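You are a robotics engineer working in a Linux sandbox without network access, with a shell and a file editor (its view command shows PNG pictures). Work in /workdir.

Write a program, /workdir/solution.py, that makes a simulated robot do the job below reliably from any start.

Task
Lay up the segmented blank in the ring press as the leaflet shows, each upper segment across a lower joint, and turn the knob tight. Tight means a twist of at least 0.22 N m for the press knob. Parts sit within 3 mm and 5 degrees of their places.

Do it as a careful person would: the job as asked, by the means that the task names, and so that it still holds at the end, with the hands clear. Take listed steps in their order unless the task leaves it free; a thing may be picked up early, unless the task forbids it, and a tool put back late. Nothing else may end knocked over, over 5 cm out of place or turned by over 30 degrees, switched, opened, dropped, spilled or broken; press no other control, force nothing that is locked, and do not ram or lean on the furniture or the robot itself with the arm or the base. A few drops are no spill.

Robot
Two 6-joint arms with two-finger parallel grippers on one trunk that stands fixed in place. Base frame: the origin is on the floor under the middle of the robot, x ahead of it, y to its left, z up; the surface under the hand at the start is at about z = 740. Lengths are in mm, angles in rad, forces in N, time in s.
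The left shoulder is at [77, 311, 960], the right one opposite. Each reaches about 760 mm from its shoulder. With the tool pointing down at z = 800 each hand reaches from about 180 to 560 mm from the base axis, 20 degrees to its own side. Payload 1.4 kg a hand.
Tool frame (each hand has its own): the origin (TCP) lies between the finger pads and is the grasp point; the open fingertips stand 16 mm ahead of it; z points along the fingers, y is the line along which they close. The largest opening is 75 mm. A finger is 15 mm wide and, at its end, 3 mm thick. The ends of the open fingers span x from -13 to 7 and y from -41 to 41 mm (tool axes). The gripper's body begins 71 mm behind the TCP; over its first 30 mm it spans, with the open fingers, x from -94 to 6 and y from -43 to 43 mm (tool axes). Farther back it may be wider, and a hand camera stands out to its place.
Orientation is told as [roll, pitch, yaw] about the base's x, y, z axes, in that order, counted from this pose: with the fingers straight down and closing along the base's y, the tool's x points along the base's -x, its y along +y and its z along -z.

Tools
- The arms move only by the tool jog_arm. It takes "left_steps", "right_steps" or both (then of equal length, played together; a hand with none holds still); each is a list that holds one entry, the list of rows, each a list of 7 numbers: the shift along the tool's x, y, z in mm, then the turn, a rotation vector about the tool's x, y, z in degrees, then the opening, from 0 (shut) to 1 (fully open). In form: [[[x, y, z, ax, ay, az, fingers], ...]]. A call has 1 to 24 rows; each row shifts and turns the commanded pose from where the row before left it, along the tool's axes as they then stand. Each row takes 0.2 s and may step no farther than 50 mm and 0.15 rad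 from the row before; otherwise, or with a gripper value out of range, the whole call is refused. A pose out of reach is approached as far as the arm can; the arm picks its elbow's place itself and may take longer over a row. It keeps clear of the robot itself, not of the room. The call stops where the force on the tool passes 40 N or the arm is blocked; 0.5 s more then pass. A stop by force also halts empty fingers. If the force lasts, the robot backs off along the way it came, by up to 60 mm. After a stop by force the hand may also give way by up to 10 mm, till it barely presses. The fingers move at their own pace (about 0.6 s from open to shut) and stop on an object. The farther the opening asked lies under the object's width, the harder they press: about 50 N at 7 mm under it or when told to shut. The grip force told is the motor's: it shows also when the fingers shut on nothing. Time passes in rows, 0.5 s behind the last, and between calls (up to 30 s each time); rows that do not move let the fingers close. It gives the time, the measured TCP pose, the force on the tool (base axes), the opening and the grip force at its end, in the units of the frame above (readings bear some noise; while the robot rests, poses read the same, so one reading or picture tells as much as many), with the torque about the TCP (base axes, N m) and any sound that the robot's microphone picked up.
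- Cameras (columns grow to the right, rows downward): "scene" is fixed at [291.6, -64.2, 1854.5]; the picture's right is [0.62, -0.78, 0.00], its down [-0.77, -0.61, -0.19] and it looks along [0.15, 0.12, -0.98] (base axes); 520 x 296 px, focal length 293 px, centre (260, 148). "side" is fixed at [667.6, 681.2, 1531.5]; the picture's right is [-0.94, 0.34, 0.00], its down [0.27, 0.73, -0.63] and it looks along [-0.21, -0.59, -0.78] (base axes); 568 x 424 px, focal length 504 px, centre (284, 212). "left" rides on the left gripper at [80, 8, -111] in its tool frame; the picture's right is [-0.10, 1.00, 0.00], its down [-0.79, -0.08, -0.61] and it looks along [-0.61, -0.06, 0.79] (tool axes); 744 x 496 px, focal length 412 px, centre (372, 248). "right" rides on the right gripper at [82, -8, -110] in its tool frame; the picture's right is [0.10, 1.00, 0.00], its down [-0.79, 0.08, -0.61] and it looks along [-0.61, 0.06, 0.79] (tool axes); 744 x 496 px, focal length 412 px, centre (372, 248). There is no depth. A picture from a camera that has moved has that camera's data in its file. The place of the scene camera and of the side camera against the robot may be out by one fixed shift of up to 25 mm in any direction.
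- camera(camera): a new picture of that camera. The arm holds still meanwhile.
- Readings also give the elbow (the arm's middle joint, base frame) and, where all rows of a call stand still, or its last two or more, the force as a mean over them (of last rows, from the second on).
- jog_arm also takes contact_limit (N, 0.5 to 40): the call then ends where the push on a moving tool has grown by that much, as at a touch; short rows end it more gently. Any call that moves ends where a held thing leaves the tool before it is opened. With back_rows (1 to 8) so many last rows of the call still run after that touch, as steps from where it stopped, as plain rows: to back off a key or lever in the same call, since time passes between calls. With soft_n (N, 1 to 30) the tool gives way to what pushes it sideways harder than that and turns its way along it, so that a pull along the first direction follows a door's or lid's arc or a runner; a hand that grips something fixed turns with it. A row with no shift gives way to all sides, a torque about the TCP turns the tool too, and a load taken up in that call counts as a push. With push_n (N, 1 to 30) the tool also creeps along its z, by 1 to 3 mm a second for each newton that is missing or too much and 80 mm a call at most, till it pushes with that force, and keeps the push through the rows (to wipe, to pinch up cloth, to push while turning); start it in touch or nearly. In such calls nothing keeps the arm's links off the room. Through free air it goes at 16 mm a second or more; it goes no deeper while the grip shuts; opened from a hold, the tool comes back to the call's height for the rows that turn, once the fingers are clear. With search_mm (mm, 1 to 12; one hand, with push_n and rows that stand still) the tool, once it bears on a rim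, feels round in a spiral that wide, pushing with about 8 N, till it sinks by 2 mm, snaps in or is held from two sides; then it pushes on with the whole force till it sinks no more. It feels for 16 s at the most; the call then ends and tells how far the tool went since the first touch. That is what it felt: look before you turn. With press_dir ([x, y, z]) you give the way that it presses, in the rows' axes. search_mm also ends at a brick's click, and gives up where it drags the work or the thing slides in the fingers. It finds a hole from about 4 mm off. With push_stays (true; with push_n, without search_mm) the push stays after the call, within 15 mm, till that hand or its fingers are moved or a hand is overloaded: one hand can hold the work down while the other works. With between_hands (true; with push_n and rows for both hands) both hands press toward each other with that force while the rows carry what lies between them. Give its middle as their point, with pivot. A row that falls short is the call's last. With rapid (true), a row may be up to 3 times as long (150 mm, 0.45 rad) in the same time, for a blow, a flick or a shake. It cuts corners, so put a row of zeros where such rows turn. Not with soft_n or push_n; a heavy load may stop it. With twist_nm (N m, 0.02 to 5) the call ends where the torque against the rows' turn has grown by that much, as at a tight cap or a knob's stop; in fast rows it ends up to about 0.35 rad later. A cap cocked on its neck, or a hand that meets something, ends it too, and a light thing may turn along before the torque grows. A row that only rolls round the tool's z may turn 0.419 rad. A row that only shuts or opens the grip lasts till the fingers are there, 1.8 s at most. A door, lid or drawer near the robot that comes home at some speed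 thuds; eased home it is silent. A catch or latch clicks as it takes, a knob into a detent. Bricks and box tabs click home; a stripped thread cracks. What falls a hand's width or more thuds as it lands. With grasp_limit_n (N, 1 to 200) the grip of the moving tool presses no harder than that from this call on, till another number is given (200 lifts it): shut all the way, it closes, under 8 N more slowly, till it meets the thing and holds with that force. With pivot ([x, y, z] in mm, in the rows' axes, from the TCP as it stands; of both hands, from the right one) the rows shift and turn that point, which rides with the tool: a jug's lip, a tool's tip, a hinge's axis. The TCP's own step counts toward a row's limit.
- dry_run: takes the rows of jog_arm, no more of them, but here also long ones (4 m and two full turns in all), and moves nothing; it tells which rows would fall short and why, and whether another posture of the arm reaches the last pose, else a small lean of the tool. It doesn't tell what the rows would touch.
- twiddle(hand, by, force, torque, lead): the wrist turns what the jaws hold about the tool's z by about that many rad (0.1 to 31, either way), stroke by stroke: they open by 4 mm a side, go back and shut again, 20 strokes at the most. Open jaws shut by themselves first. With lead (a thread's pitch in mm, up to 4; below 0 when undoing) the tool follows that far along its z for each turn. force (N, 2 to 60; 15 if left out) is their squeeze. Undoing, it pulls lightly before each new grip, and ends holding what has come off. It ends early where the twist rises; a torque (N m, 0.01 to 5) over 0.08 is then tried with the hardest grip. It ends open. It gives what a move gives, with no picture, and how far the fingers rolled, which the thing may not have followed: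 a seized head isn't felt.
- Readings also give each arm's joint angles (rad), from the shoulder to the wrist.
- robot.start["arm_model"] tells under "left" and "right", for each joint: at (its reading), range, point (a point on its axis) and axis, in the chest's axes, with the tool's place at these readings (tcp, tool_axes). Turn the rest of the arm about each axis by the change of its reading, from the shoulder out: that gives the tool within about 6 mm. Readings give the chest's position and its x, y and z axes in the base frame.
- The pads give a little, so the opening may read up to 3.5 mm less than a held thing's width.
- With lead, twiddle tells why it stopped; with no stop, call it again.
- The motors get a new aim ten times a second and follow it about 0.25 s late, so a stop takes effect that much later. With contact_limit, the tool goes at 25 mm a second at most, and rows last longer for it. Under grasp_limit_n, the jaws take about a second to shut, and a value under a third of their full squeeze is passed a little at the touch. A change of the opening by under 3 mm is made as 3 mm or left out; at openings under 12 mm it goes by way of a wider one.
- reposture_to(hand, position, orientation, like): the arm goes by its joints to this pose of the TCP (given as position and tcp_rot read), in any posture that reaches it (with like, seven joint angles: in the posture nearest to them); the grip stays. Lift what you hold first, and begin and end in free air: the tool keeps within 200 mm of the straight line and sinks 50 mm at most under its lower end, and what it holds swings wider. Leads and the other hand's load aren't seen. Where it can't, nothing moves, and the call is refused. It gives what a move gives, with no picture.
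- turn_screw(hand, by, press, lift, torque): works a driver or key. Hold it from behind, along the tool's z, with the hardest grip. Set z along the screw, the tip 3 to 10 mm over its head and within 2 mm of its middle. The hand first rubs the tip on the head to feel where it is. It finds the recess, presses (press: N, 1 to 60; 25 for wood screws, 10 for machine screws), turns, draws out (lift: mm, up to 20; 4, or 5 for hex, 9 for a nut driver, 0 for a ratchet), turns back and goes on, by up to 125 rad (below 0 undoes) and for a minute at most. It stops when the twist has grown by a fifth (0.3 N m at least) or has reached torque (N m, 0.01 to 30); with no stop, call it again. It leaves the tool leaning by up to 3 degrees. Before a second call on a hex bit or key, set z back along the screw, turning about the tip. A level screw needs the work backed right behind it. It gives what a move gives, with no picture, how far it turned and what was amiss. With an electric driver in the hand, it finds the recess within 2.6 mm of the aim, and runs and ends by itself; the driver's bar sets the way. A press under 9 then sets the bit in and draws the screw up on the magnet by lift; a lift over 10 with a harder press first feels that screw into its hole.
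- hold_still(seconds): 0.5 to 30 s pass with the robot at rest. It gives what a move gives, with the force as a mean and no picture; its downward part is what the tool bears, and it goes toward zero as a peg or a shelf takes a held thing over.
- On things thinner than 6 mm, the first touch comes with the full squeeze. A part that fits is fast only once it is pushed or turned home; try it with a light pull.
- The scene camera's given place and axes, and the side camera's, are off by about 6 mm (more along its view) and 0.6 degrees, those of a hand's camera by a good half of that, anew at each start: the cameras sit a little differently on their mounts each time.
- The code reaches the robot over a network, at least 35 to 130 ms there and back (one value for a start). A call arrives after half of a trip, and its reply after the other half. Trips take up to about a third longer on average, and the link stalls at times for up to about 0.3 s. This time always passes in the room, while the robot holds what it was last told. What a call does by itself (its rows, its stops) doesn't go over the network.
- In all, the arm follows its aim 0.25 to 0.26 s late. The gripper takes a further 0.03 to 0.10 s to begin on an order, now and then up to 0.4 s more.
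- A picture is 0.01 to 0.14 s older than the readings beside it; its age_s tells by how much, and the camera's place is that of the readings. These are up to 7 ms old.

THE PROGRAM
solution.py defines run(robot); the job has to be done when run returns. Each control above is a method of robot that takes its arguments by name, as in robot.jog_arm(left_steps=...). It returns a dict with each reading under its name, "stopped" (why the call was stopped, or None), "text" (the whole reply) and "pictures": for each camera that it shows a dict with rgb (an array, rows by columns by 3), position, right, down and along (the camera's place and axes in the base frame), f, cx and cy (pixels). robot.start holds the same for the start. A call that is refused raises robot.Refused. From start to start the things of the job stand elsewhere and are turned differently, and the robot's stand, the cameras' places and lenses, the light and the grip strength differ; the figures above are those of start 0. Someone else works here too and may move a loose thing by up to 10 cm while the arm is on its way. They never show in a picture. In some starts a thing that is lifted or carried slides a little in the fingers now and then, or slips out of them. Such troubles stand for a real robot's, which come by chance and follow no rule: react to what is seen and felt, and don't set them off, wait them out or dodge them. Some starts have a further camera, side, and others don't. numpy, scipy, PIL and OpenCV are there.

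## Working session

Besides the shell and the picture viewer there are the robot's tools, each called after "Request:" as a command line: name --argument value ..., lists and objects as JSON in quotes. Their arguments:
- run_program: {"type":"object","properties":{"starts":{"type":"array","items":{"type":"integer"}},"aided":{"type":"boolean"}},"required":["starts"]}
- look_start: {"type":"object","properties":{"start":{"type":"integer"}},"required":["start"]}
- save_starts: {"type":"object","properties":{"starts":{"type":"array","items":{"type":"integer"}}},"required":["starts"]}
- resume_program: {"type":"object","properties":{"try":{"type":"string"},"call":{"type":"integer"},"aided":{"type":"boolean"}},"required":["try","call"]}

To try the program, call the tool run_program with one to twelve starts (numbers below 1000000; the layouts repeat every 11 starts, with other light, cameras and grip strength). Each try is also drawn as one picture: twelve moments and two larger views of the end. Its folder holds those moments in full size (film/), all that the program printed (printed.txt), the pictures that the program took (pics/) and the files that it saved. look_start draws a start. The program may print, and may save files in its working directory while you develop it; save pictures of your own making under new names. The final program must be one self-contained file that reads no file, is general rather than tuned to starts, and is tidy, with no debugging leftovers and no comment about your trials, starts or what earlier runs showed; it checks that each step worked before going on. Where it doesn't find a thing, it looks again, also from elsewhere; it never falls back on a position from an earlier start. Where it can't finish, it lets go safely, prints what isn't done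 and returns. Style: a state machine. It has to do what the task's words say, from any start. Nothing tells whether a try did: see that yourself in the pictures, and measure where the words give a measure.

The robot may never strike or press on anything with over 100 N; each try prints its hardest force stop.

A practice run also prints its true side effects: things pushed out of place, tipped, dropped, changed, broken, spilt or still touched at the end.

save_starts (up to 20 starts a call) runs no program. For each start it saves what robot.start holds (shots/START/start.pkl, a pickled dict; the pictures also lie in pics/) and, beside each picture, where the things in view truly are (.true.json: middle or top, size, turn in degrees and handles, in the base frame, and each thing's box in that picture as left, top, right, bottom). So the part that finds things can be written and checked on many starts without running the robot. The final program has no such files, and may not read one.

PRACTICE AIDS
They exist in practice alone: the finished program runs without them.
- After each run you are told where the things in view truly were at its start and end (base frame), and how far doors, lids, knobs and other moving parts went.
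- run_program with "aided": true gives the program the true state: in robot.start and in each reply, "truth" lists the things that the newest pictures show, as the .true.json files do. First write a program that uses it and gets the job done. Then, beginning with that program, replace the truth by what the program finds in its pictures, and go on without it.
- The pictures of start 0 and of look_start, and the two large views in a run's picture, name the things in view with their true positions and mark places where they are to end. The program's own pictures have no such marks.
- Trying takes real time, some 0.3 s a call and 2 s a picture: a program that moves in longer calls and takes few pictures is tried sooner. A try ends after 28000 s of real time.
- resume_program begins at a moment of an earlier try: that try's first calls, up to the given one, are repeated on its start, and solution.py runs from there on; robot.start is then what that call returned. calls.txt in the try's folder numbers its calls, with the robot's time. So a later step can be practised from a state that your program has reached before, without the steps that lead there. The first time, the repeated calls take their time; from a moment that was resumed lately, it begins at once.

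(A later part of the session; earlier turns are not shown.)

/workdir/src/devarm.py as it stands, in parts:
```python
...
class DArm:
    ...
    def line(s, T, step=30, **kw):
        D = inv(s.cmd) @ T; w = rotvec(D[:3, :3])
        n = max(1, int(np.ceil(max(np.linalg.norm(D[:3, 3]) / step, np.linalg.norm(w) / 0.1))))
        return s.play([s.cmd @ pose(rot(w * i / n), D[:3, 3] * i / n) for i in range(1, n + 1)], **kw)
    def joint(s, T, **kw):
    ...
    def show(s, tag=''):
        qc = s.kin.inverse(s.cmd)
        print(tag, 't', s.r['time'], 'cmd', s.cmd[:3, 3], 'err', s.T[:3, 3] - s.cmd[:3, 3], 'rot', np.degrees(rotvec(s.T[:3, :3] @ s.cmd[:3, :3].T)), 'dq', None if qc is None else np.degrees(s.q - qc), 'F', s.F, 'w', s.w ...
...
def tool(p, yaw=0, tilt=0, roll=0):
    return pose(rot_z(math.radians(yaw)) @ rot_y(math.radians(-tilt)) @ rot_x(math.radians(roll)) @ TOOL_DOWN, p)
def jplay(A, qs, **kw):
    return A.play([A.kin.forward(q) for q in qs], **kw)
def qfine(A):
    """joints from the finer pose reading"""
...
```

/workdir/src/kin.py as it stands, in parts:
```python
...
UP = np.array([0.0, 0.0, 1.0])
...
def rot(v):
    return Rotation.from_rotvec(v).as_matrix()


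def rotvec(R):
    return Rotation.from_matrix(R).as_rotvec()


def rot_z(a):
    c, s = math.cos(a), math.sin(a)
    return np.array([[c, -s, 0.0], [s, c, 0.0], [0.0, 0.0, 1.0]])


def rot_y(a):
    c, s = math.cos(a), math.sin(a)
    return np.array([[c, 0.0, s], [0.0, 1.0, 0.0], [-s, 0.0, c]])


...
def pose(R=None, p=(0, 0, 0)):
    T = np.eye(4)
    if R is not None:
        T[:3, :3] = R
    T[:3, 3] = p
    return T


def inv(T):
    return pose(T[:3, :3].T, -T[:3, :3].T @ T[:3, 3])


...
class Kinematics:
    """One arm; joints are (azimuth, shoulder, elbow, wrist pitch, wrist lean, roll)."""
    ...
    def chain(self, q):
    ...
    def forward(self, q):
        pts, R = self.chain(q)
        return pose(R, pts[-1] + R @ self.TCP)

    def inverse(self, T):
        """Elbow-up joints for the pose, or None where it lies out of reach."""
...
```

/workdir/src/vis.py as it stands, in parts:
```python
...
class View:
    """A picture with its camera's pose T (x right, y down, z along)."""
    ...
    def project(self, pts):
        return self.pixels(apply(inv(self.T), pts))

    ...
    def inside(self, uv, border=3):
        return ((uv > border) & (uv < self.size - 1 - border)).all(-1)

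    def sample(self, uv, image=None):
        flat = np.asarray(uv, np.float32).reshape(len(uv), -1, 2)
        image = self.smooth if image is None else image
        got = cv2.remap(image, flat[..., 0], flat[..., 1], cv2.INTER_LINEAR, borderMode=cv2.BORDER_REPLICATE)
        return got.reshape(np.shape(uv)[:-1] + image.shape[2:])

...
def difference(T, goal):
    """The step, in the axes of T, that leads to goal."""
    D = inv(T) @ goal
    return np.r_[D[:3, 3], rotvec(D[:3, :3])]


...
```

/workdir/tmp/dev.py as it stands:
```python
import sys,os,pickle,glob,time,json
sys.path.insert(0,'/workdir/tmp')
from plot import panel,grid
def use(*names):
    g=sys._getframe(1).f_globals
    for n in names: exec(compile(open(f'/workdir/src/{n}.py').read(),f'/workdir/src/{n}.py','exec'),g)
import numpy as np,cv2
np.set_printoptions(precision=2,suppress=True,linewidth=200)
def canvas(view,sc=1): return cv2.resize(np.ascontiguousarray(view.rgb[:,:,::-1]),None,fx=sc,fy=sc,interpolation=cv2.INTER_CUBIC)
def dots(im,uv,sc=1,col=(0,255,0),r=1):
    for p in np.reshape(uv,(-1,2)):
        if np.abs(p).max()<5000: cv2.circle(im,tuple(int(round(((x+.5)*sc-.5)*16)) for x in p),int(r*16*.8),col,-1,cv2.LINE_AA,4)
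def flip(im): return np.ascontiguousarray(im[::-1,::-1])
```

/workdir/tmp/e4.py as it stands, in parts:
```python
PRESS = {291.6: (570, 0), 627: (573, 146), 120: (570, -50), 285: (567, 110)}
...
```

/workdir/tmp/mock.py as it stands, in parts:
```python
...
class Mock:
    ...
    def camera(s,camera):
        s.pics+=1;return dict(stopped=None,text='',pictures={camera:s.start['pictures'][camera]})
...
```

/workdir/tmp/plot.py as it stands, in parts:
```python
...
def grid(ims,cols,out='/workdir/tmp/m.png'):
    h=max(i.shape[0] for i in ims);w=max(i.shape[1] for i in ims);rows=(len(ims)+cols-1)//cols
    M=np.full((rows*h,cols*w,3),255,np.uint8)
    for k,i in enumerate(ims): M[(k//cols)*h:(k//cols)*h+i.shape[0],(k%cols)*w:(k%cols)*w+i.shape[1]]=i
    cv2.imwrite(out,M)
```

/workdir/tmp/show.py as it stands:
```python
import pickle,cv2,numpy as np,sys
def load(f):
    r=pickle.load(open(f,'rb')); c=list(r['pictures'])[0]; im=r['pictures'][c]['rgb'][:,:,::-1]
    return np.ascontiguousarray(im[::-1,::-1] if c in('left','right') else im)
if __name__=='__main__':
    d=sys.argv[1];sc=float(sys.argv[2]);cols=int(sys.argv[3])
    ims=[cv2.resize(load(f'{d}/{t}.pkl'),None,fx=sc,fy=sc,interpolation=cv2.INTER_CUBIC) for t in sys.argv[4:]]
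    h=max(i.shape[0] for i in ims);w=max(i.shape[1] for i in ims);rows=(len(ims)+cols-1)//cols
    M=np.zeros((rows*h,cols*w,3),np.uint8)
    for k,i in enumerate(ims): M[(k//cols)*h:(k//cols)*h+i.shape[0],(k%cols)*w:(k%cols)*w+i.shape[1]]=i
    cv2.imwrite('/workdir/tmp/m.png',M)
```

View /workdir/tmp/m.png

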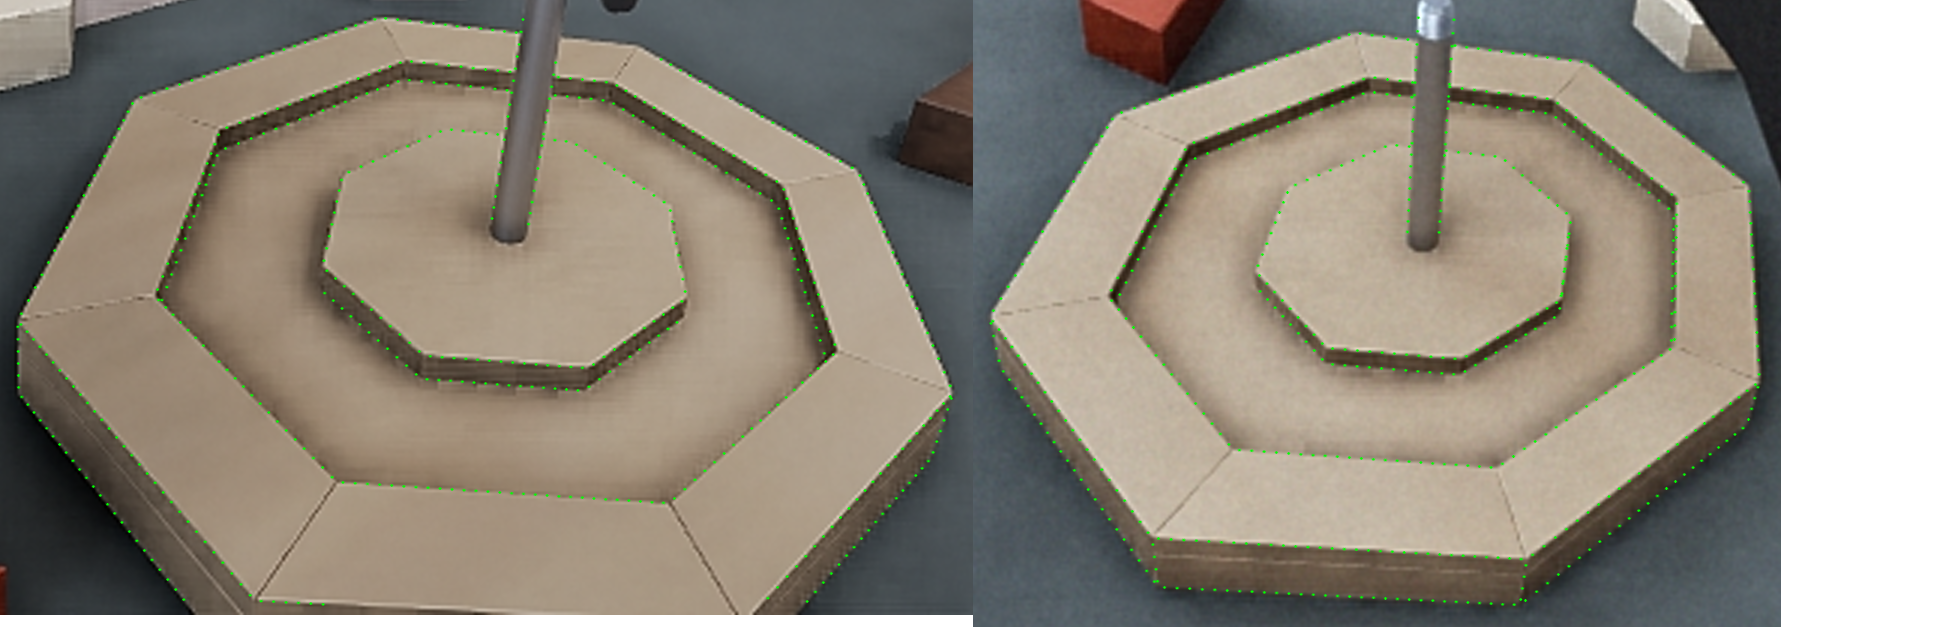

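```bash
cd /workdir; cat > tmp/c2.py <<'E'
import sys;sys.path.insert(0,'/workdir/tmp')
from dev import *
use('kin','vis')
from scipy.optimize import least_squares
D=pickle.load(open('/workdir/tmp/cal.pkl','rb'))
K={'left':Kinematics([60,300,960],1),'right':Kinematics([60,-300,960],-1)}
def grav(k,q):
    pts,R=k.chain(q);Rz=rot_z(q[0]);n=Rz[:,1]
    m=[(0.5*(pts[0]+pts[1]),1.2),(0.5*(pts[1]+pts[2]),1.2),(0.5*(pts[2]+pts[3]),.5),(pts[3]+R@[0,0,60.],1.0)]
    out=np.zeros(6)
    for j in (1,2,3):
        out[j]=sum(np.cross(c-pts[j-1],-UP*w*9.81e-3)@n for c,w in m[j-1:])
    ax=Rz@rot_y(q[1]+q[2]+q[3])@[-1,0,0]
    out[4]=np.cross(m[3][0]-pts[3],-UP*9.81e-3)@ax
    return out
for s in (0,2,5):
  for h in K:
    L=[l for l in D if l['start']==s and l['hand']==h];k=K[h]
    print('start',s,h)
    for l in L:
        l['true']=l['P']@inv(l['fit'])@l['Tcam'];l['mount']=inv(l['T'])@l['Tcam'];l['g']=grav(k,l['q'])
        Tt=l['true']@inv(l['mount']);qt=k.inverse(Tt)
        if s==0 and h=='left':print(' ',l['tag'],np.degrees(l['q']).round(),'dp',Tt[:3,3]-l['T'][:3,3],'dr',np.degrees(rotvec(Tt[:3,:3]@l['T'][:3,:3].T)),'dq',None if qt is None else np.degrees(qt-l['q']))
    for name,use_ in (('off',(1,0,0)),('off+sag',(1,1,0)),('off+sag+lash',(1,1,1))):
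        def res(x):
            out=[]
            for l in L:
                q=l['q']+np.radians(x[:6]+use_[1]*x[6:12]*l['g']+use_[2]*x[12:18]*np.clip((l['qc']-l['q'])/.005,-1,1))
                C=k.forward(q)@pose(rot(np.radians(x[21:24])),x[18:21])@l['mount']
                P=l['P']@pose(rot_z(math.radians(x[27])),x[24:27])
                e=difference(C@inv(l['Tcam'])@l['fit'],P);out+=[*e[:3],*np.degrees(e[3:])*4]
            return np.r_[out,x[:6]/5,x[6:12]/1,x[12:18]/.5,x[18:21]/4,x[21:24]/.4,x[24:28]/[.5,.5,.3,.5]]
        r=least_squares(res,np.zeros(28));e=r.fun[:6*len(L)].reshape(-1,6);x=r.x
        print('  ',name,'rms',np.sqrt((e**2).mean(0))/[1,1,1,4,4,4],'off',x[:6],*(['sag',x[7:11]] if use_[1] else []),*(['lash',x[12:18]] if use_[2] else []),*(['cam',x[18:24],'P',x[24:]] if use_==(1,1,0) else []))
E
python3 tmp/c2.py
```

```text
start 0 left
  survey [ 0.  2. 94. 76. -1.  2.] dp [-5.33 -0.12  2.34] dr [-1.74  2.37  0.96] dq [ 1.07  1.17 -1.6   2.89 -1.71 -0.09]
  survey [-34.  12.  81.  77.   2. -18.] dp [-4.19  8.87  0.56] dr [0.22 3.08 1.02] dq [ 1.7   0.63 -0.8   2.81 -1.64  0.48]
  view [-31.  12. 114.  20.  15. -24.] dp [-6.23  7.63 -7.94] dr [ 0.18  3.37 -0.13] dq [ 1.32  0.63 -0.21  2.45 -2.12  0.41]
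  view [-31.  40.  63.  55.   1. -24.] dp [-2.56 11.27 -3.02] dr [0.37 2.91 1.  ] dq [ 1.39  0.94 -1.33  3.11 -1.15 -0.03]
  view [-23.  40.  75.  37. -19.  13.] dp [-4.79 11.04 -6.34] dr [0.16 3.74 0.64] dq [ 1.43  1.43 -1.64  3.84 -1.55  0.18]
  view [-46.  49.  49.  74.  24. -64.] dp [-2.26 10.09 -3.86] dr [0.88 2.78 1.02] dq [ 1.15  1.07 -1.29  2.89 -1.4  -0.05]
  view [-29.  42.  60.  58.  12. -24.] dp [-4.91 10.18 -5.12] dr [0.22 3.24 1.18] dq [ 1.26  1.04 -1.17  3.13 -1.35 -0.35]
  view [-29.  50.  39.  66.  -2.   5.] dp [-4.37 10.34 -4.75] dr [0.27 3.2  0.79] dq [ 1.2   1.36 -2.04  3.59 -1.32 -0.14]
  view [-26.  29.  87.  43.  -3.  -7.] dp [-6.8   9.19 -3.79] dr [0.22 3.55 0.48] dq [ 1.24  0.91 -0.95  3.36 -1.46  0.27]
  view [-20.  34.  81.  40. -26.  29.] dp [-3.07 10.69 -4.05] dr [-0.06  3.57  0.73] dq [ 1.55  1.54 -2.07  3.98 -1.46  0.22]
  view [-40.  46.  54.  55.  11. -10.] dp [-3.47 11.42 -5.91] dr [0.62 3.15 0.22] dq [ 1.29  0.51 -0.27  2.51 -1.83  0.39]
  view [-17.  41.  68.  66. -14. -65.] dp [-2.86  4.25  1.82] dr [-0.09  3.24  1.04] dq [ 0.79  1.83 -3.14  4.32 -1.04 -0.35]
  view [-20.  25.  97.  31.  -0.   4.] dp [-5.54  9.74 -5.33] dr [-0.56  3.43  0.87] dq [ 1.66  0.97 -0.99  3.07 -1.85 -0.  ]
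  base [-28.  42.  64.  51.   0.  -2.] dp [-2.79  9.73 -3.25] dr [-0.14  2.93  0.59] dq [ 1.38  1.02 -1.48  2.97 -1.66  0.22]
  lash [-27.  43.  63.  54.   2.  -2.] dp [-5.15  8.86 -2.75] dr [-0.05  3.24  0.67] dq [ 1.19  1.02 -1.59  3.44 -1.58  0.01]
  lash [-28.  43.  63.  54.   0.  -3.] dp [-3.42 12.54 -2.83] dr [0.31 3.15 0.91] dq [ 1.55  1.01 -1.53  3.46 -1.35  0.23]
  lash [-28.  43.  63.  55.   0.  -3.] dp [-5.01  9.28 -3.75] dr [0.07 3.34 0.69] dq [ 1.24  1.23 -1.62  3.44 -1.61  0.06]
  lash [-28.  45.  61.  53.   0.  -3.] dp [-5.26  9.63 -3.  ] dr [0.06 3.35 0.67] dq [ 1.24  1.08 -1.64  3.56 -1.6   0.1 ]
   off rms [1.55 1.69 1.42 0.22 0.24 0.24] off [ 1.27  1.33 -0.71  2.35 -1.43 -0.13]
   off+sag rms [1.56 1.72 1.14 0.2  0.21 0.23] off [ 1.24  1.52 -0.31  2.56 -1.52 -0.11] sag [-0.02 -0.17  0.89  0.66] cam [ 0.71  0.65 -2.76  0.03 -0.23 -0.01] P [-0.82  0.47 -0.08  0.13]
   off+sag+lash rms [0.84 1.32 0.65 0.15 0.15 0.13] off [ 1.34  1.33 -1.09  3.04 -1.37 -0.36] sag [-0.01 -0.07  0.25  0.03] lash [-0.13 -0.    0.11 -0.09 -0.2  -0.18]
start 0 right
   off rms [0.93 1.34 1.46 0.32 0.19 0.31] off [ 0.7   0.3   0.93 -1.49 -1.63 -0.32]
   off+sag rms [0.99 1.31 1.45 0.31 0.16 0.28] off [ 0.71 -0.63  1.4  -1.38 -1.64 -0.31] sag [ 0.04 -0.04  0.29  1.19] cam [ -0.64   0.86 -11.25   0.11  -0.08  -0.01] P [-0.34 -0.24 -0.12  0.36]
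   off+sag+lash rms [0.62 0.87 0.84 0.2  0.11 0.06] off [ 0.63 -0.92  3.52 -1.07 -1.62 -0.32] sag [ 0.07 -0.48  0.55  0.28] lash [-0.12 -0.16 -0.08 -0.12 -0.19 -0.22]
start 2 left
   off rms [0.89 1.63 0.99 0.23 0.19 0.28] off [-0.06  0.25  0.78 -0.86  0.52 -2.37]
   off+sag rms [0.91 1.62 0.95 0.22 0.15 0.28] off [-0.03  0.04  2.93 -0.93  0.46 -2.3 ] sag [ 0.01 -0.43  0.76 -0.06] cam [-1.24  4.06 -2.04 -0.22 -0.25 -0.05] P [-0.1   0.03 -0.07  0.01]
   off+sag+lash rms [0.48 0.63 0.69 0.2  0.1  0.16] off [ 0.04 -0.13 -0.06 -0.48  0.47 -2.35] sag [ 0.02  0.07  0.44 -0.32] lash [-0.18 -0.05 -0.01 -0.11 -0.16 -0.15]
start 2 right
   off rms [1.26 1.82 1.47 0.35 0.2  0.32] off [-0.52  1.36 -1.08  0.8   0.64 -3.46]
   off+sag rms [1.14 1.64 1.19 0.3  0.2  0.32] off [-0.49 -0.62 -1.23  0.35  0.62 -3.4 ] sag [ 0.09  0.25 -0.32  0.03] cam [-4.48  6.4   2.2  -0.16 -0.01 -0.07] P [-0.14 -0.12 -0.05  0.03]
   off+sag+lash rms [0.89 0.99 0.82 0.31 0.15 0.21] off [-0.38 -0.32 -0.72  0.38  0.47 -3.09] sag [ 0.07  0.13 -0.13 -0.73] lash [-0.03 -0.09  0.02 -0.03 -0.27 -0.15]
start 5 left
   off rms [2.01 3.48 2.27 0.41 0.41 0.67] off [ 0.01  0.64  1.   -1.16  0.94  0.17]
   off+sag rms [2.19 3.43 1.79 0.35 0.35 0.57] off [ 0.03  0.74 -3.05  0.13  0.87  0.29] sag [-0.04  0.57  0.75  3.78] cam [-1.6   2.47 -3.31  0.62 -0.51 -0.02] P [-1.06  0.8  -0.08 -0.67]
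   off+sag+lash rms [1.57 1.78 0.82 0.26 0.24 0.25] off [-0.01  0.58 -1.27  0.63  0.94 -0.24] sag [-0.02  0.13  0.7   0.37] lash [-0.18 -0.15  0.02 -0.21 -0.55 -0.53]
start 5 right
   off rms [2.64 2.04 1.88 0.33 0.51 0.68] off [-0.27  1.66 -0.89  0.82  0.7  -2.28]
   off+sag rms [2.64 1.85 1.51 0.28 0.45 0.57] off [-0.23  1.74  3.35  1.57  0.52 -2.3 ] sag [-0.01 -0.91  1.48  3.18] cam [-8.35 -2.45  3.5   0.17 -0.68  0.  ] P [-0.28 -0.2   0.02  0.58]
   off+sag+lash rms [1.67 1.59 0.72 0.21 0.3  0.27] off [-0.22  2.01 -4.47  2.5   0.14 -1.71] sag [-0.06  0.47 -0.01  2.2 ] lash [-0.03 -0.1  -0.01 -0.37 -0.3  -0.52]
```

```bash
cd /workdir
python3 - <<'E'
import sys;sys.path.insert(0,'/workdir/tmp')
from dev import *
from show import load
a=load('/workdir/runs/003_start0/a.pkl');b=load('/workdir/runs/003_start0/b.pkl');i=load('/workdir/runs/003_start0/i.pkl')
W,Hh=440,340
def rect(im,src,dst):
    M=cv2.getPerspectiveTransform(np.float32(src),np.float32([(x*W+20,y*Hh+20) for x,y in dst]))
    return cv2.warpPerspective(im,M,(3*W+40,3*Hh+80),flags=cv2.INTER_CUBIC)
A=rect(a,np.array([(293,495),(1093,470),(1213,691),(266,840)])/2,[(0,1),(2,1),(2,2),(0,2)])
B=rect(b,[(20,161),(476,171),(498,267),(-3,324)],[(0,1),(2,1),(2,2),(0,2)])
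A[2*Hh+20:]=B[2*Hh+20:];A[:Hh+20,W+20:2*W+20]=B[:Hh+20,W+20:2*W+20]
cv2.imwrite('/workdir/tmp/m.png',np.clip(A*1.35,0,255).astype(np.uint8))
E
```

```text
(no output)
```

View /workdir/tmp/m.png

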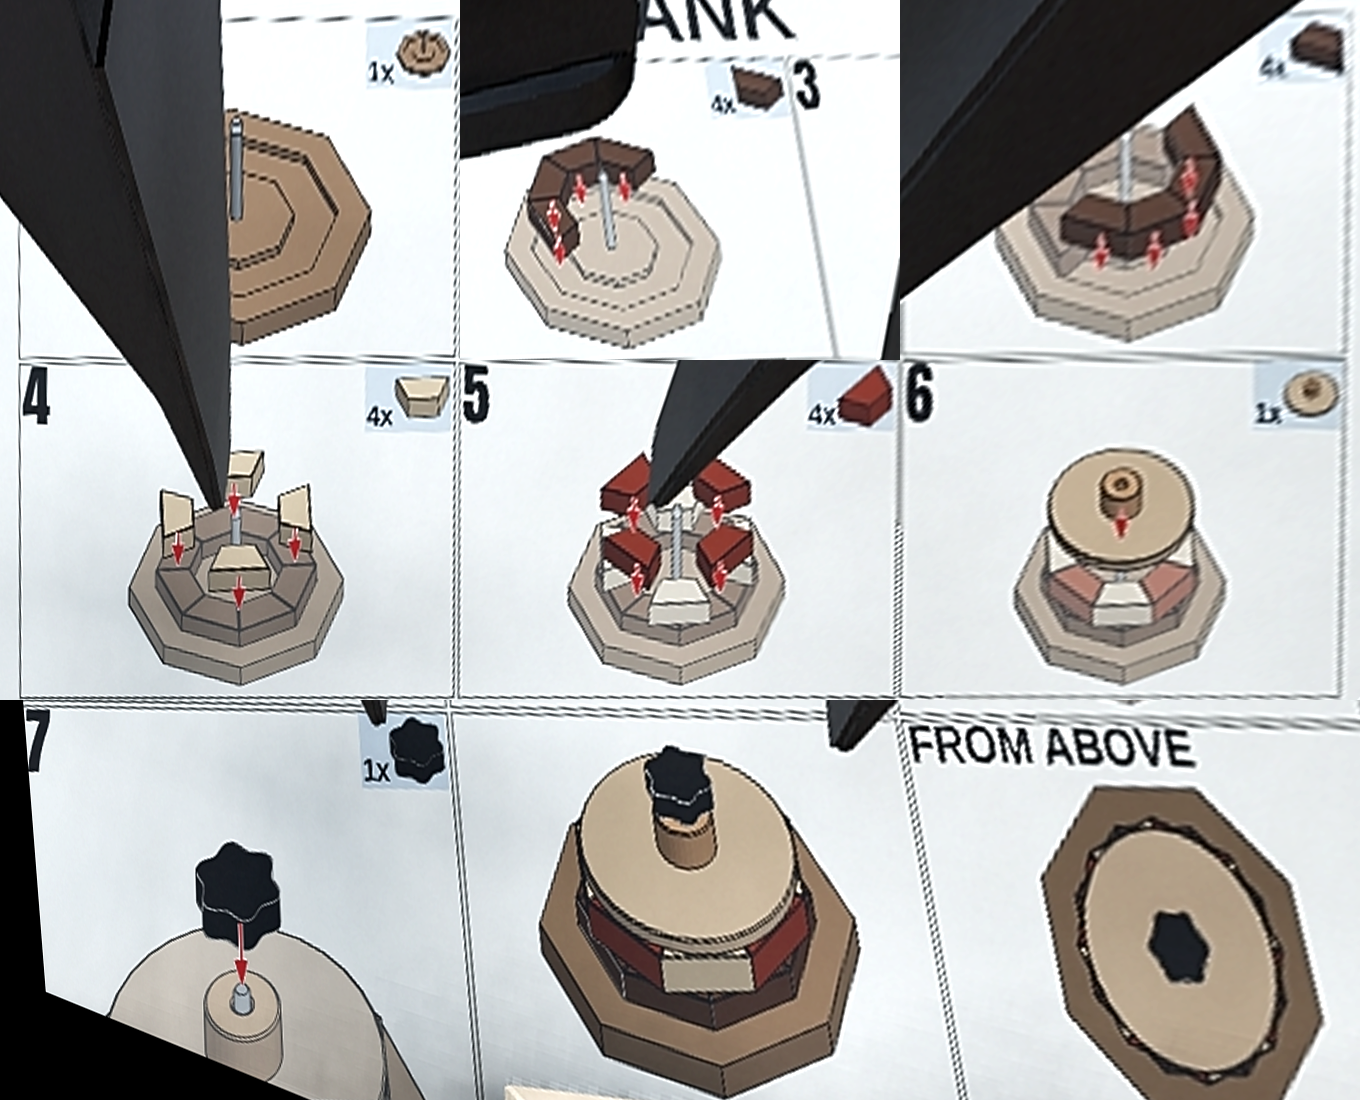

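View /workdir/runs/008_start2/film.png

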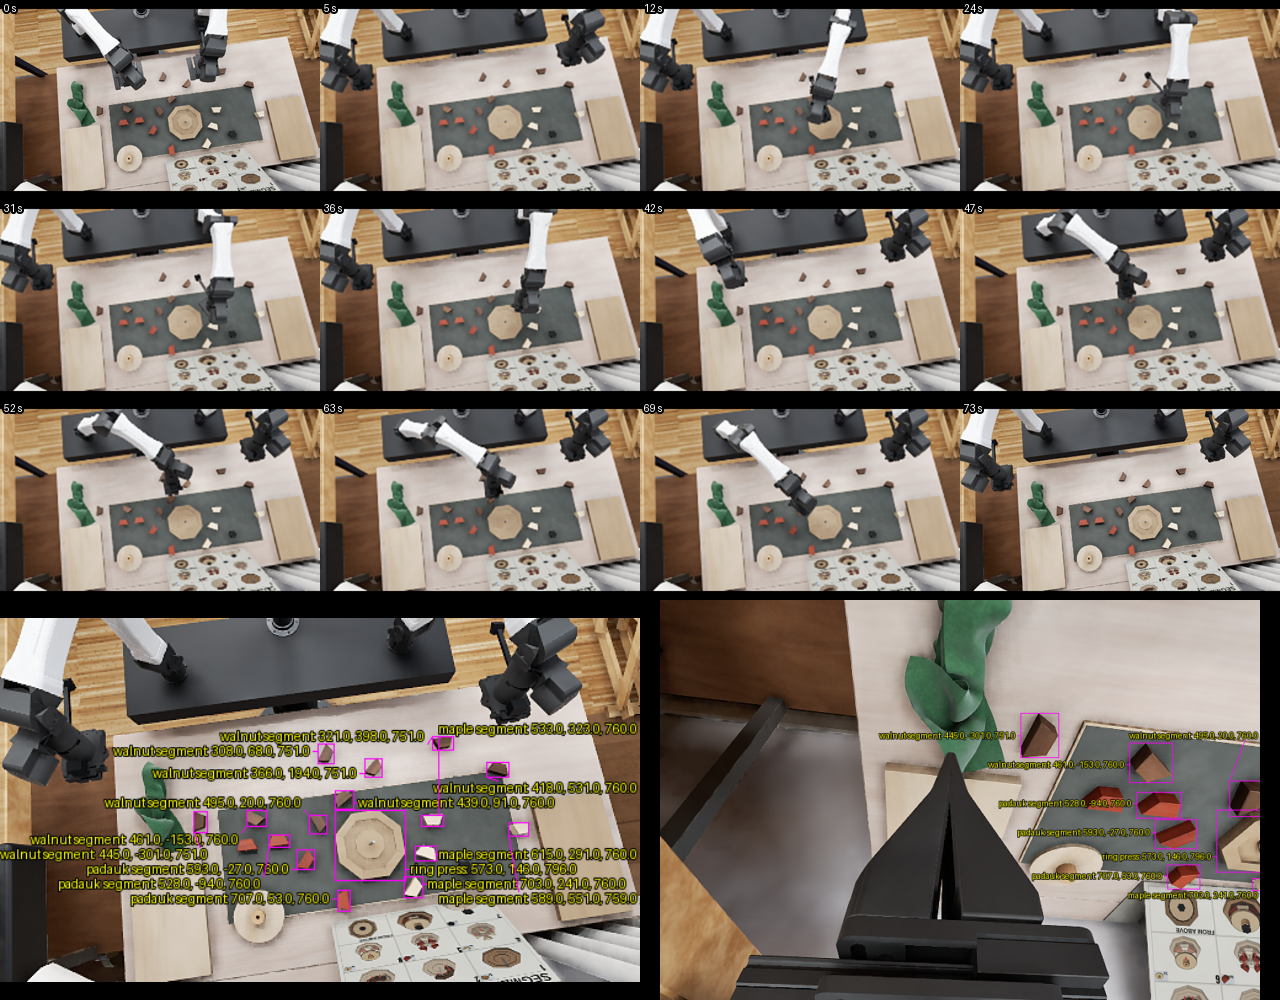

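```bash
cd /workdir
cat > tmp/e5.py <<'E'
def settle(A, T, n=3):
    qt = A.kin.inverse(T); A.joint(T)
    for i in range(n):
        qc = A.kin.inverse(A.cmd); jplay(A, [qc + (qt - qfine(A)) * 0.8])
def run(robot):
    L, R = DArm(robot, 'left'), DArm(robot, 'right')
    log = []
    def pic(A, tag):
        r = robot.camera(camera=A.name)
        log.append(dict(hand=A.name, tag=tag, pic=r['pictures'][A.name], T=A.T, q=qfine(A), qc=A.kin.inverse(A.cmd), w=A.width, TL=L.T, TR=R.T))
        pickle.dump(log, open('log.pkl', 'wb'))
    R.joint(tool([330, -330, 1000], 0, 10))
    L.joint(tool([400, 160, 900], 0, 5), opening=0)
    R.joint(tool([400, -60, 1010], 80, 50)); pic(R, 'side')
    R.joint(tool([400, -10, 1000], 80, 45)); pic(R, 'side')
    L.joint(tool([400, 160, 900], 0, 5), opening=1); L.line(L.cmd); pic(R, 'side')
    L.joint(tool([400, 200, 900], 75, 0)); pic(R, 'front')
    R.joint(tool([400, -160, 1010], 40, 35))
    R.joint(tool([330, -330, 1000], 0, 10))
    for T in (tool([560, -330, 880], -10, 15), tool([610, -300, 860], -40, 28), tool([610, -400, 860], 25, 28), tool([650, -350, 830], 0, 30)):
        R.joint(T, opening=1); pic(R, 'plate')
    R.joint(tool([330, -330, 1000], 0, 10))
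    L.joint(tool([450, 300, 950], 0, 15), opening=1)
    for T in (tool([660, 250, 850], 25, 30), tool([690, 290, 830], -20, 35), tool([690, 275, 800], 0, 45)):
        L.joint(T); pic(L, 'knob')
    L.joint(tool([520, 130, 880], -20, 25), opening=0)
    settle(L, tool([520, 110, 800], -20, 25)); pic(L, 'push')
    settle(L, tool([500, 90, 772], -20, 25)); pic(L, 'push'); L.show('a')
    for i in range(6):
        L.line(pose(None, [10, -10, 0]) @ L.cmd); L.show('push')
    pic(L, 'push')
    L.line(pose(None, [-70, 70, 0]) @ L.cmd); L.joint(tool([500, 100, 900], -20, 25)); pic(L, 'push')
E
cat src/kin.py src/devarm.py tmp/e5.py > solution.py; python3 tmp/mock.py 0 2>&1 | grep -v ^push | tail -5
```

```text
    ~~~~~~~^^^
  File "/workdir/solution.py", line 145, in joint
    assert s.kin.margin(q1) > 0, q1
           ^^^^^^^^^^^^^^^^^^^^
AssertionError: None
```

```bash
cd /workdir; sed -i 's/assert s.kin.margin(q1) > 0, q1/if s.kin.margin(q1) <= 0: print("UNREACHABLE", s.name, T[:3, 3], q1); return/' src/devarm.py; cat src/kin.py src/devarm.py tmp/e5.py > solution.py; python3 tmp/mock.py 0 2>&1 | grep -v ^push | tail -9
```

```text
UNREACHABLE left [660. 250. 850.] None
UNREACHABLE left [690. 290. 830.] None
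a t 40.99999999999999 cmd [500.  90. 772.] err [0. 0. 0.] rot [ 0.  0. -0.] dq [ 0. -0. -0.  0. -0.  0.] F [0 0 0] w 0.0
mock 0 t 48.59999999999997 calls 33 pics 15
```

```bash
cd /workdir; sed -i 's/tool(\[660, 250, 850\], 25, 30), tool(\[690, 290, 830\], -20, 35)/tool([630, 240, 850], 25, 32), tool([660, 300, 830], -20, 35)/' tmp/e5.py; cat src/kin.py src/devarm.py tmp/e5.py > solution.py; python3 tmp/mock.py 0 2>&1 | grep -v ^push | tail -9
```

```text
a t 43.79999999999999 cmd [500.  90. 772.] err [0. 0. 0.] rot [0. 0. 0.] dq [ 0.  0. -0.  0. -0.  0.] F [0 0 0] w 0.0
mock 0 t 51.39999999999997 calls 35 pics 15
```

Request:
run_program --starts '[0]'

```text
start 0: the program ran to its end; ended at 55 s after 50 calls; force stops 0; side effects: none; picture: runs/009_start0/film.png
truly, at the start (base frame, mm): ring press middle [570.0, 0.0, 796.0], turned -90.0 degrees; walnut segment middle [418.0, -29.0, 760.0], turned -120.0 degrees; walnut segment middle [384.0, 94.0, 754.0], turned 68.0 degrees; walnut segment middle [387.0, 320.0, 755.0], turned -19.0 degrees; walnut segment middle [430.0, 248.0, 760.0], turned 124.0 degrees; walnut segment middle [525.0, -155.0, 760.0], turned -90.0 degrees; walnut segment middle [403.0, -148.0, 756.0], turned -67.0 degrees; walnut segment middle [361.0, -276.0, 751.0], turned -70.0 degrees; walnut segment middle [298.0, -349.0, 751.0], turned 155.0 degrees; maple segment middle [716.0, 44.0, 760.0], turned -98.0 degrees; maple segment middle [695.0, 149.0, 760.0], turned -34.0 degrees; maple segment middle [525.0, 395.0, 760.0], turned -92.0 degrees; maple segment middle [631.0, 367.0, 760.0], turned 140.0 degrees; padauk segment middle [569.0, 141.0, 760.0], turned -138.0 degrees; padauk segment middle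 [706.0, -80.0, 760.0], turned 172.0 degrees; padauk segment middle [525.0, -240.0, 760.0], turned -90.0 degrees
truly, at the end (base frame, mm): ring press middle [597.0, -34.0, 796.0], turned -99.0 degrees; walnut segment middle [418.0, -29.0, 760.0], turned -120.0 degrees; walnut segment middle [384.0, 94.0, 754.0], turned 68.0 degrees; walnut segment middle [386.0, 320.0, 754.0], turned -19.0 degrees; walnut segment middle [430.0, 248.0, 760.0], turned 124.0 degrees; walnut segment middle [525.0, -155.0, 760.0], turned -90.0 degrees; walnut segment middle [402.0, -148.0, 756.0], turned -68.0 degrees; walnut segment middle [361.0, -276.0, 751.0], turned -70.0 degrees; walnut segment middle [298.0, -349.0, 751.0], turned 155.0 degrees; maple segment middle [716.0, 44.0, 760.0], turned -98.0 degrees; maple segment middle [695.0, 149.0, 760.0], turned -34.0 degrees; maple segment middle [525.0, 395.0, 760.0], turned -92.0 degrees; maple segment middle [631.0, 367.0, 760.0], turned 140.0 degrees; padauk segment middle [569.0, 141.0, 760.0], turned -137.0 degrees; padauk segment middle [706.0, -80.0, 760.0], turned 173.0 degrees; padauk segment middle [525.0, -240.0, 760.0], turned -90.0 degrees
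a t 47.1 cmd [493.7   94.35 758.9 ] err [ 9.2  -6.35 12.5 ] rot [-1.36 -2.04 -0.29] dq [-0.03 -1.05 -0.67 -0.76 -0.51  0.11] F [-0.9 -0.6  3.3] w 0.0
push t 48.1 cmd [503.7   84.35 758.9 ] err [-0.8   1.95 12.1 ] rot [-0.58 -0.31 -0.1 ] dq [ 0.31 -2.    0.92  0.59 -0.5   0.29] F [-8.4  4.9  4.6] w 0.0
push t 48.9 cmd [513.7   74.35 758.9 ] err [-8.5   9.75 11.3 ] rot [0.94 1.45 0.03] dq [ 0.56 -2.43  1.41  2.67 -0.02  0.5 ] F [-10.6   5.8   4.6] w 0.0
push t 49.8 cmd [523.7   64.35 758.9 ] err [-13.5   15.55  11.1 ] rot [2.13 2.86 0.17] dq [ 0.67 -2.49  1.37  4.64  0.29  0.68] F [-10.3   6.    6.8] w 0.0
push t 50.6 cmd [533.7   54.35 758.9 ] err [-10.1   15.85  11.6 ] rot [2.11 2.19 0.37] dq [ 0.75 -2.37  1.26  4.08  0.62  0.72] F [-10.2   7.7   6.4] w 0.0
push t 51.5 cmd [543.7   44.35 758.9 ] err [-5.   14.55 12.2 ] rot [1.76 1.4  0.47] dq [ 0.8  -2.06  0.81  3.27  0.73  0.74] F [-9.3  6.8  3.4] w 0.0
push t 52.3 cmd [553.7   34.35 758.9 ] err [-2.3  14.35 12.5 ] rot [1.54 0.63 0.56] dq [ 0.95 -2.47  1.54  1.95  0.73  0.73] F [-10.9   8.4   4.7] w 0.0
```

```bash
cd /workdir; python3 - <<'E'
import sys;sys.path.insert(0,'/workdir/tmp')
from dev import *
use('kin','vis')
log=pickle.load(open(sorted(glob.glob('/workdir/runs/*/log.pkl'))[-1],'rb'))
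g=lambda im:(255*(im/255.)**0.7).astype(np.uint8)
grid([g(flip(canvas(View(l['pic'])))) for l in log[:4]],2)
E
```

```text
(no output)
```

View /workdir/tmp/m.png

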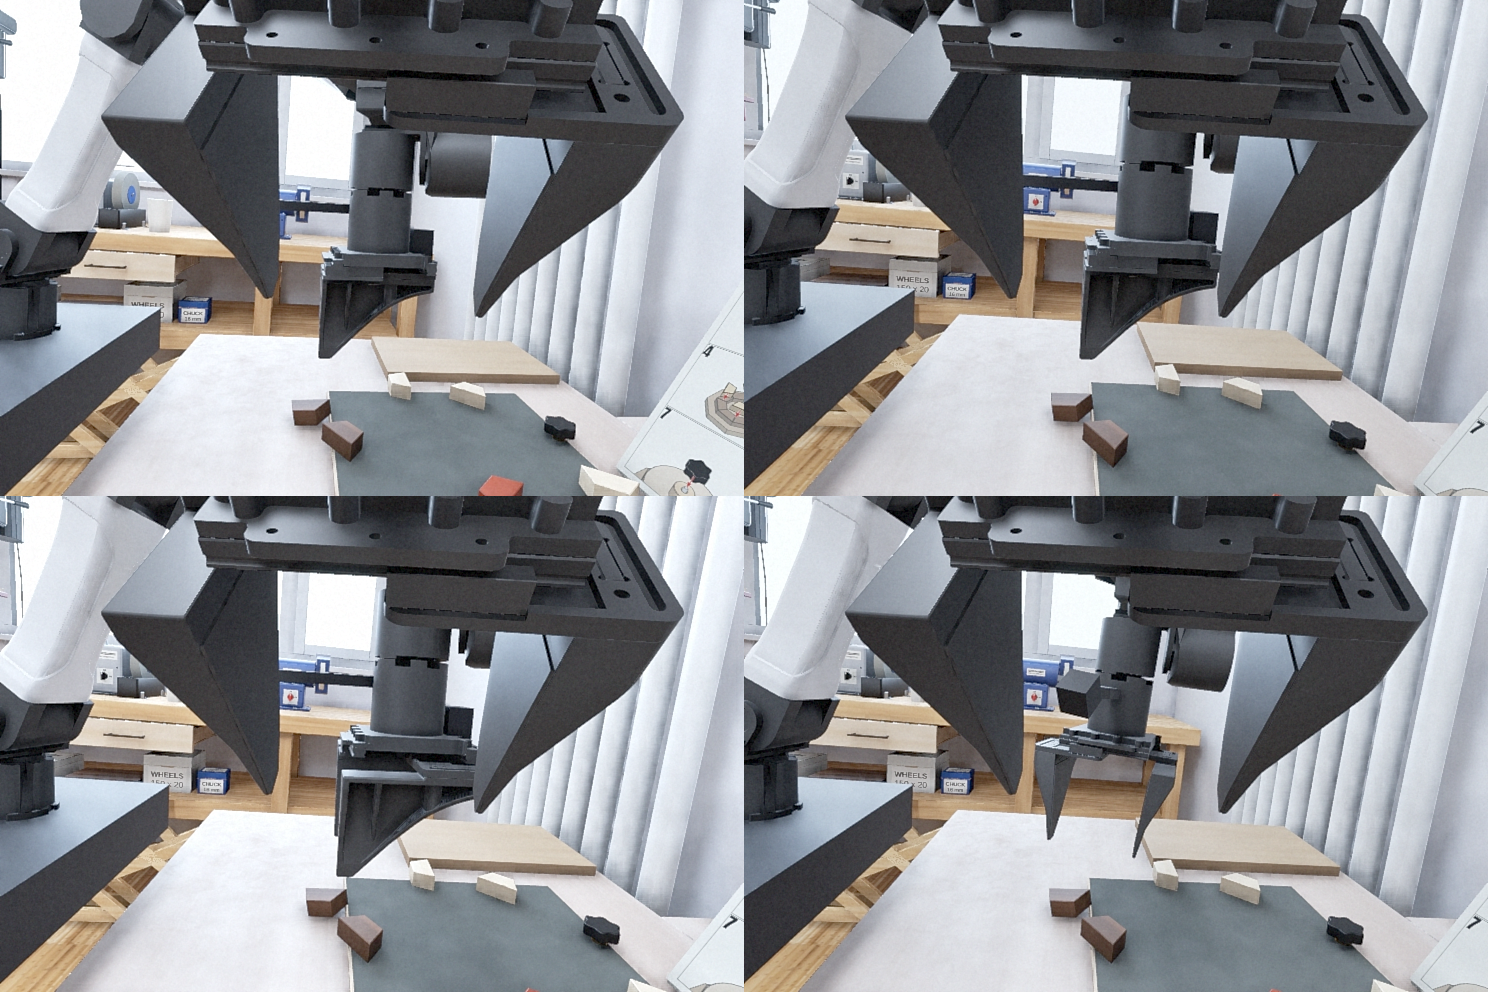

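```bash
cd /workdir
cat > tmp/g1.py <<'E'
import sys;sys.path.insert(0,'/workdir/tmp')
from dev import *
use('kin','vis')
D=pickle.load(open('/workdir/tmp/cal.pkl','rb'))
def top(v,z,x0=150,x1=950,y0=-650,y1=650,s=1.1):
    X,Y=np.meshgrid(np.arange(x1,x0,-1/s),np.arange(y1,y0,-1/s),indexing='ij')
    P=np.stack([X,Y,np.full_like(X,z)],-1);return v.sample(v.project(P))*v.inside(v.project(P))[...,None]
if __name__=='__main__':
  ims=[]
  for s in (0,2,5):
    L=[l for l in D if l['start']==s and l['tag']=='survey'];acc=[]
    for l in (L[0],L[2]):
        v=View(l['pic'],l['P']@inv(l['fit'])@l['Tcam']);py=l['P'][1,3];acc.append(top(v,749,250,900,py-650,py+650,.8))
    im=acc[0];im[:,520:]=acc[1][:,520:];im=np.ascontiguousarray(im[:,:,::-1].astype(np.uint8))
    for x in (400,420,700,720,760): cv2.line(im,(0,int((900-x)*.8)),(1040,int((900-x)*.8)),(0,255,255),1)
    for y in (-400,400): cv2.line(im,(int((650-y)*.8),0),(int((650-y)*.8),520),(0,255,255),1)
    ims.append(im[40:460])
  grid(ims,1)
  log=pickle.load(open('/workdir/runs/009_start0/log.pkl','rb'))
  grid([cv2.resize(flip(canvas(View(l['pic'])))[150:496,150:620],None,fx=1.1,fy=1.1) for l in log[5:11]],3,'/workdir/tmp/m2.png')
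E
python3 tmp/g1.py
```

```text
(no output)
```

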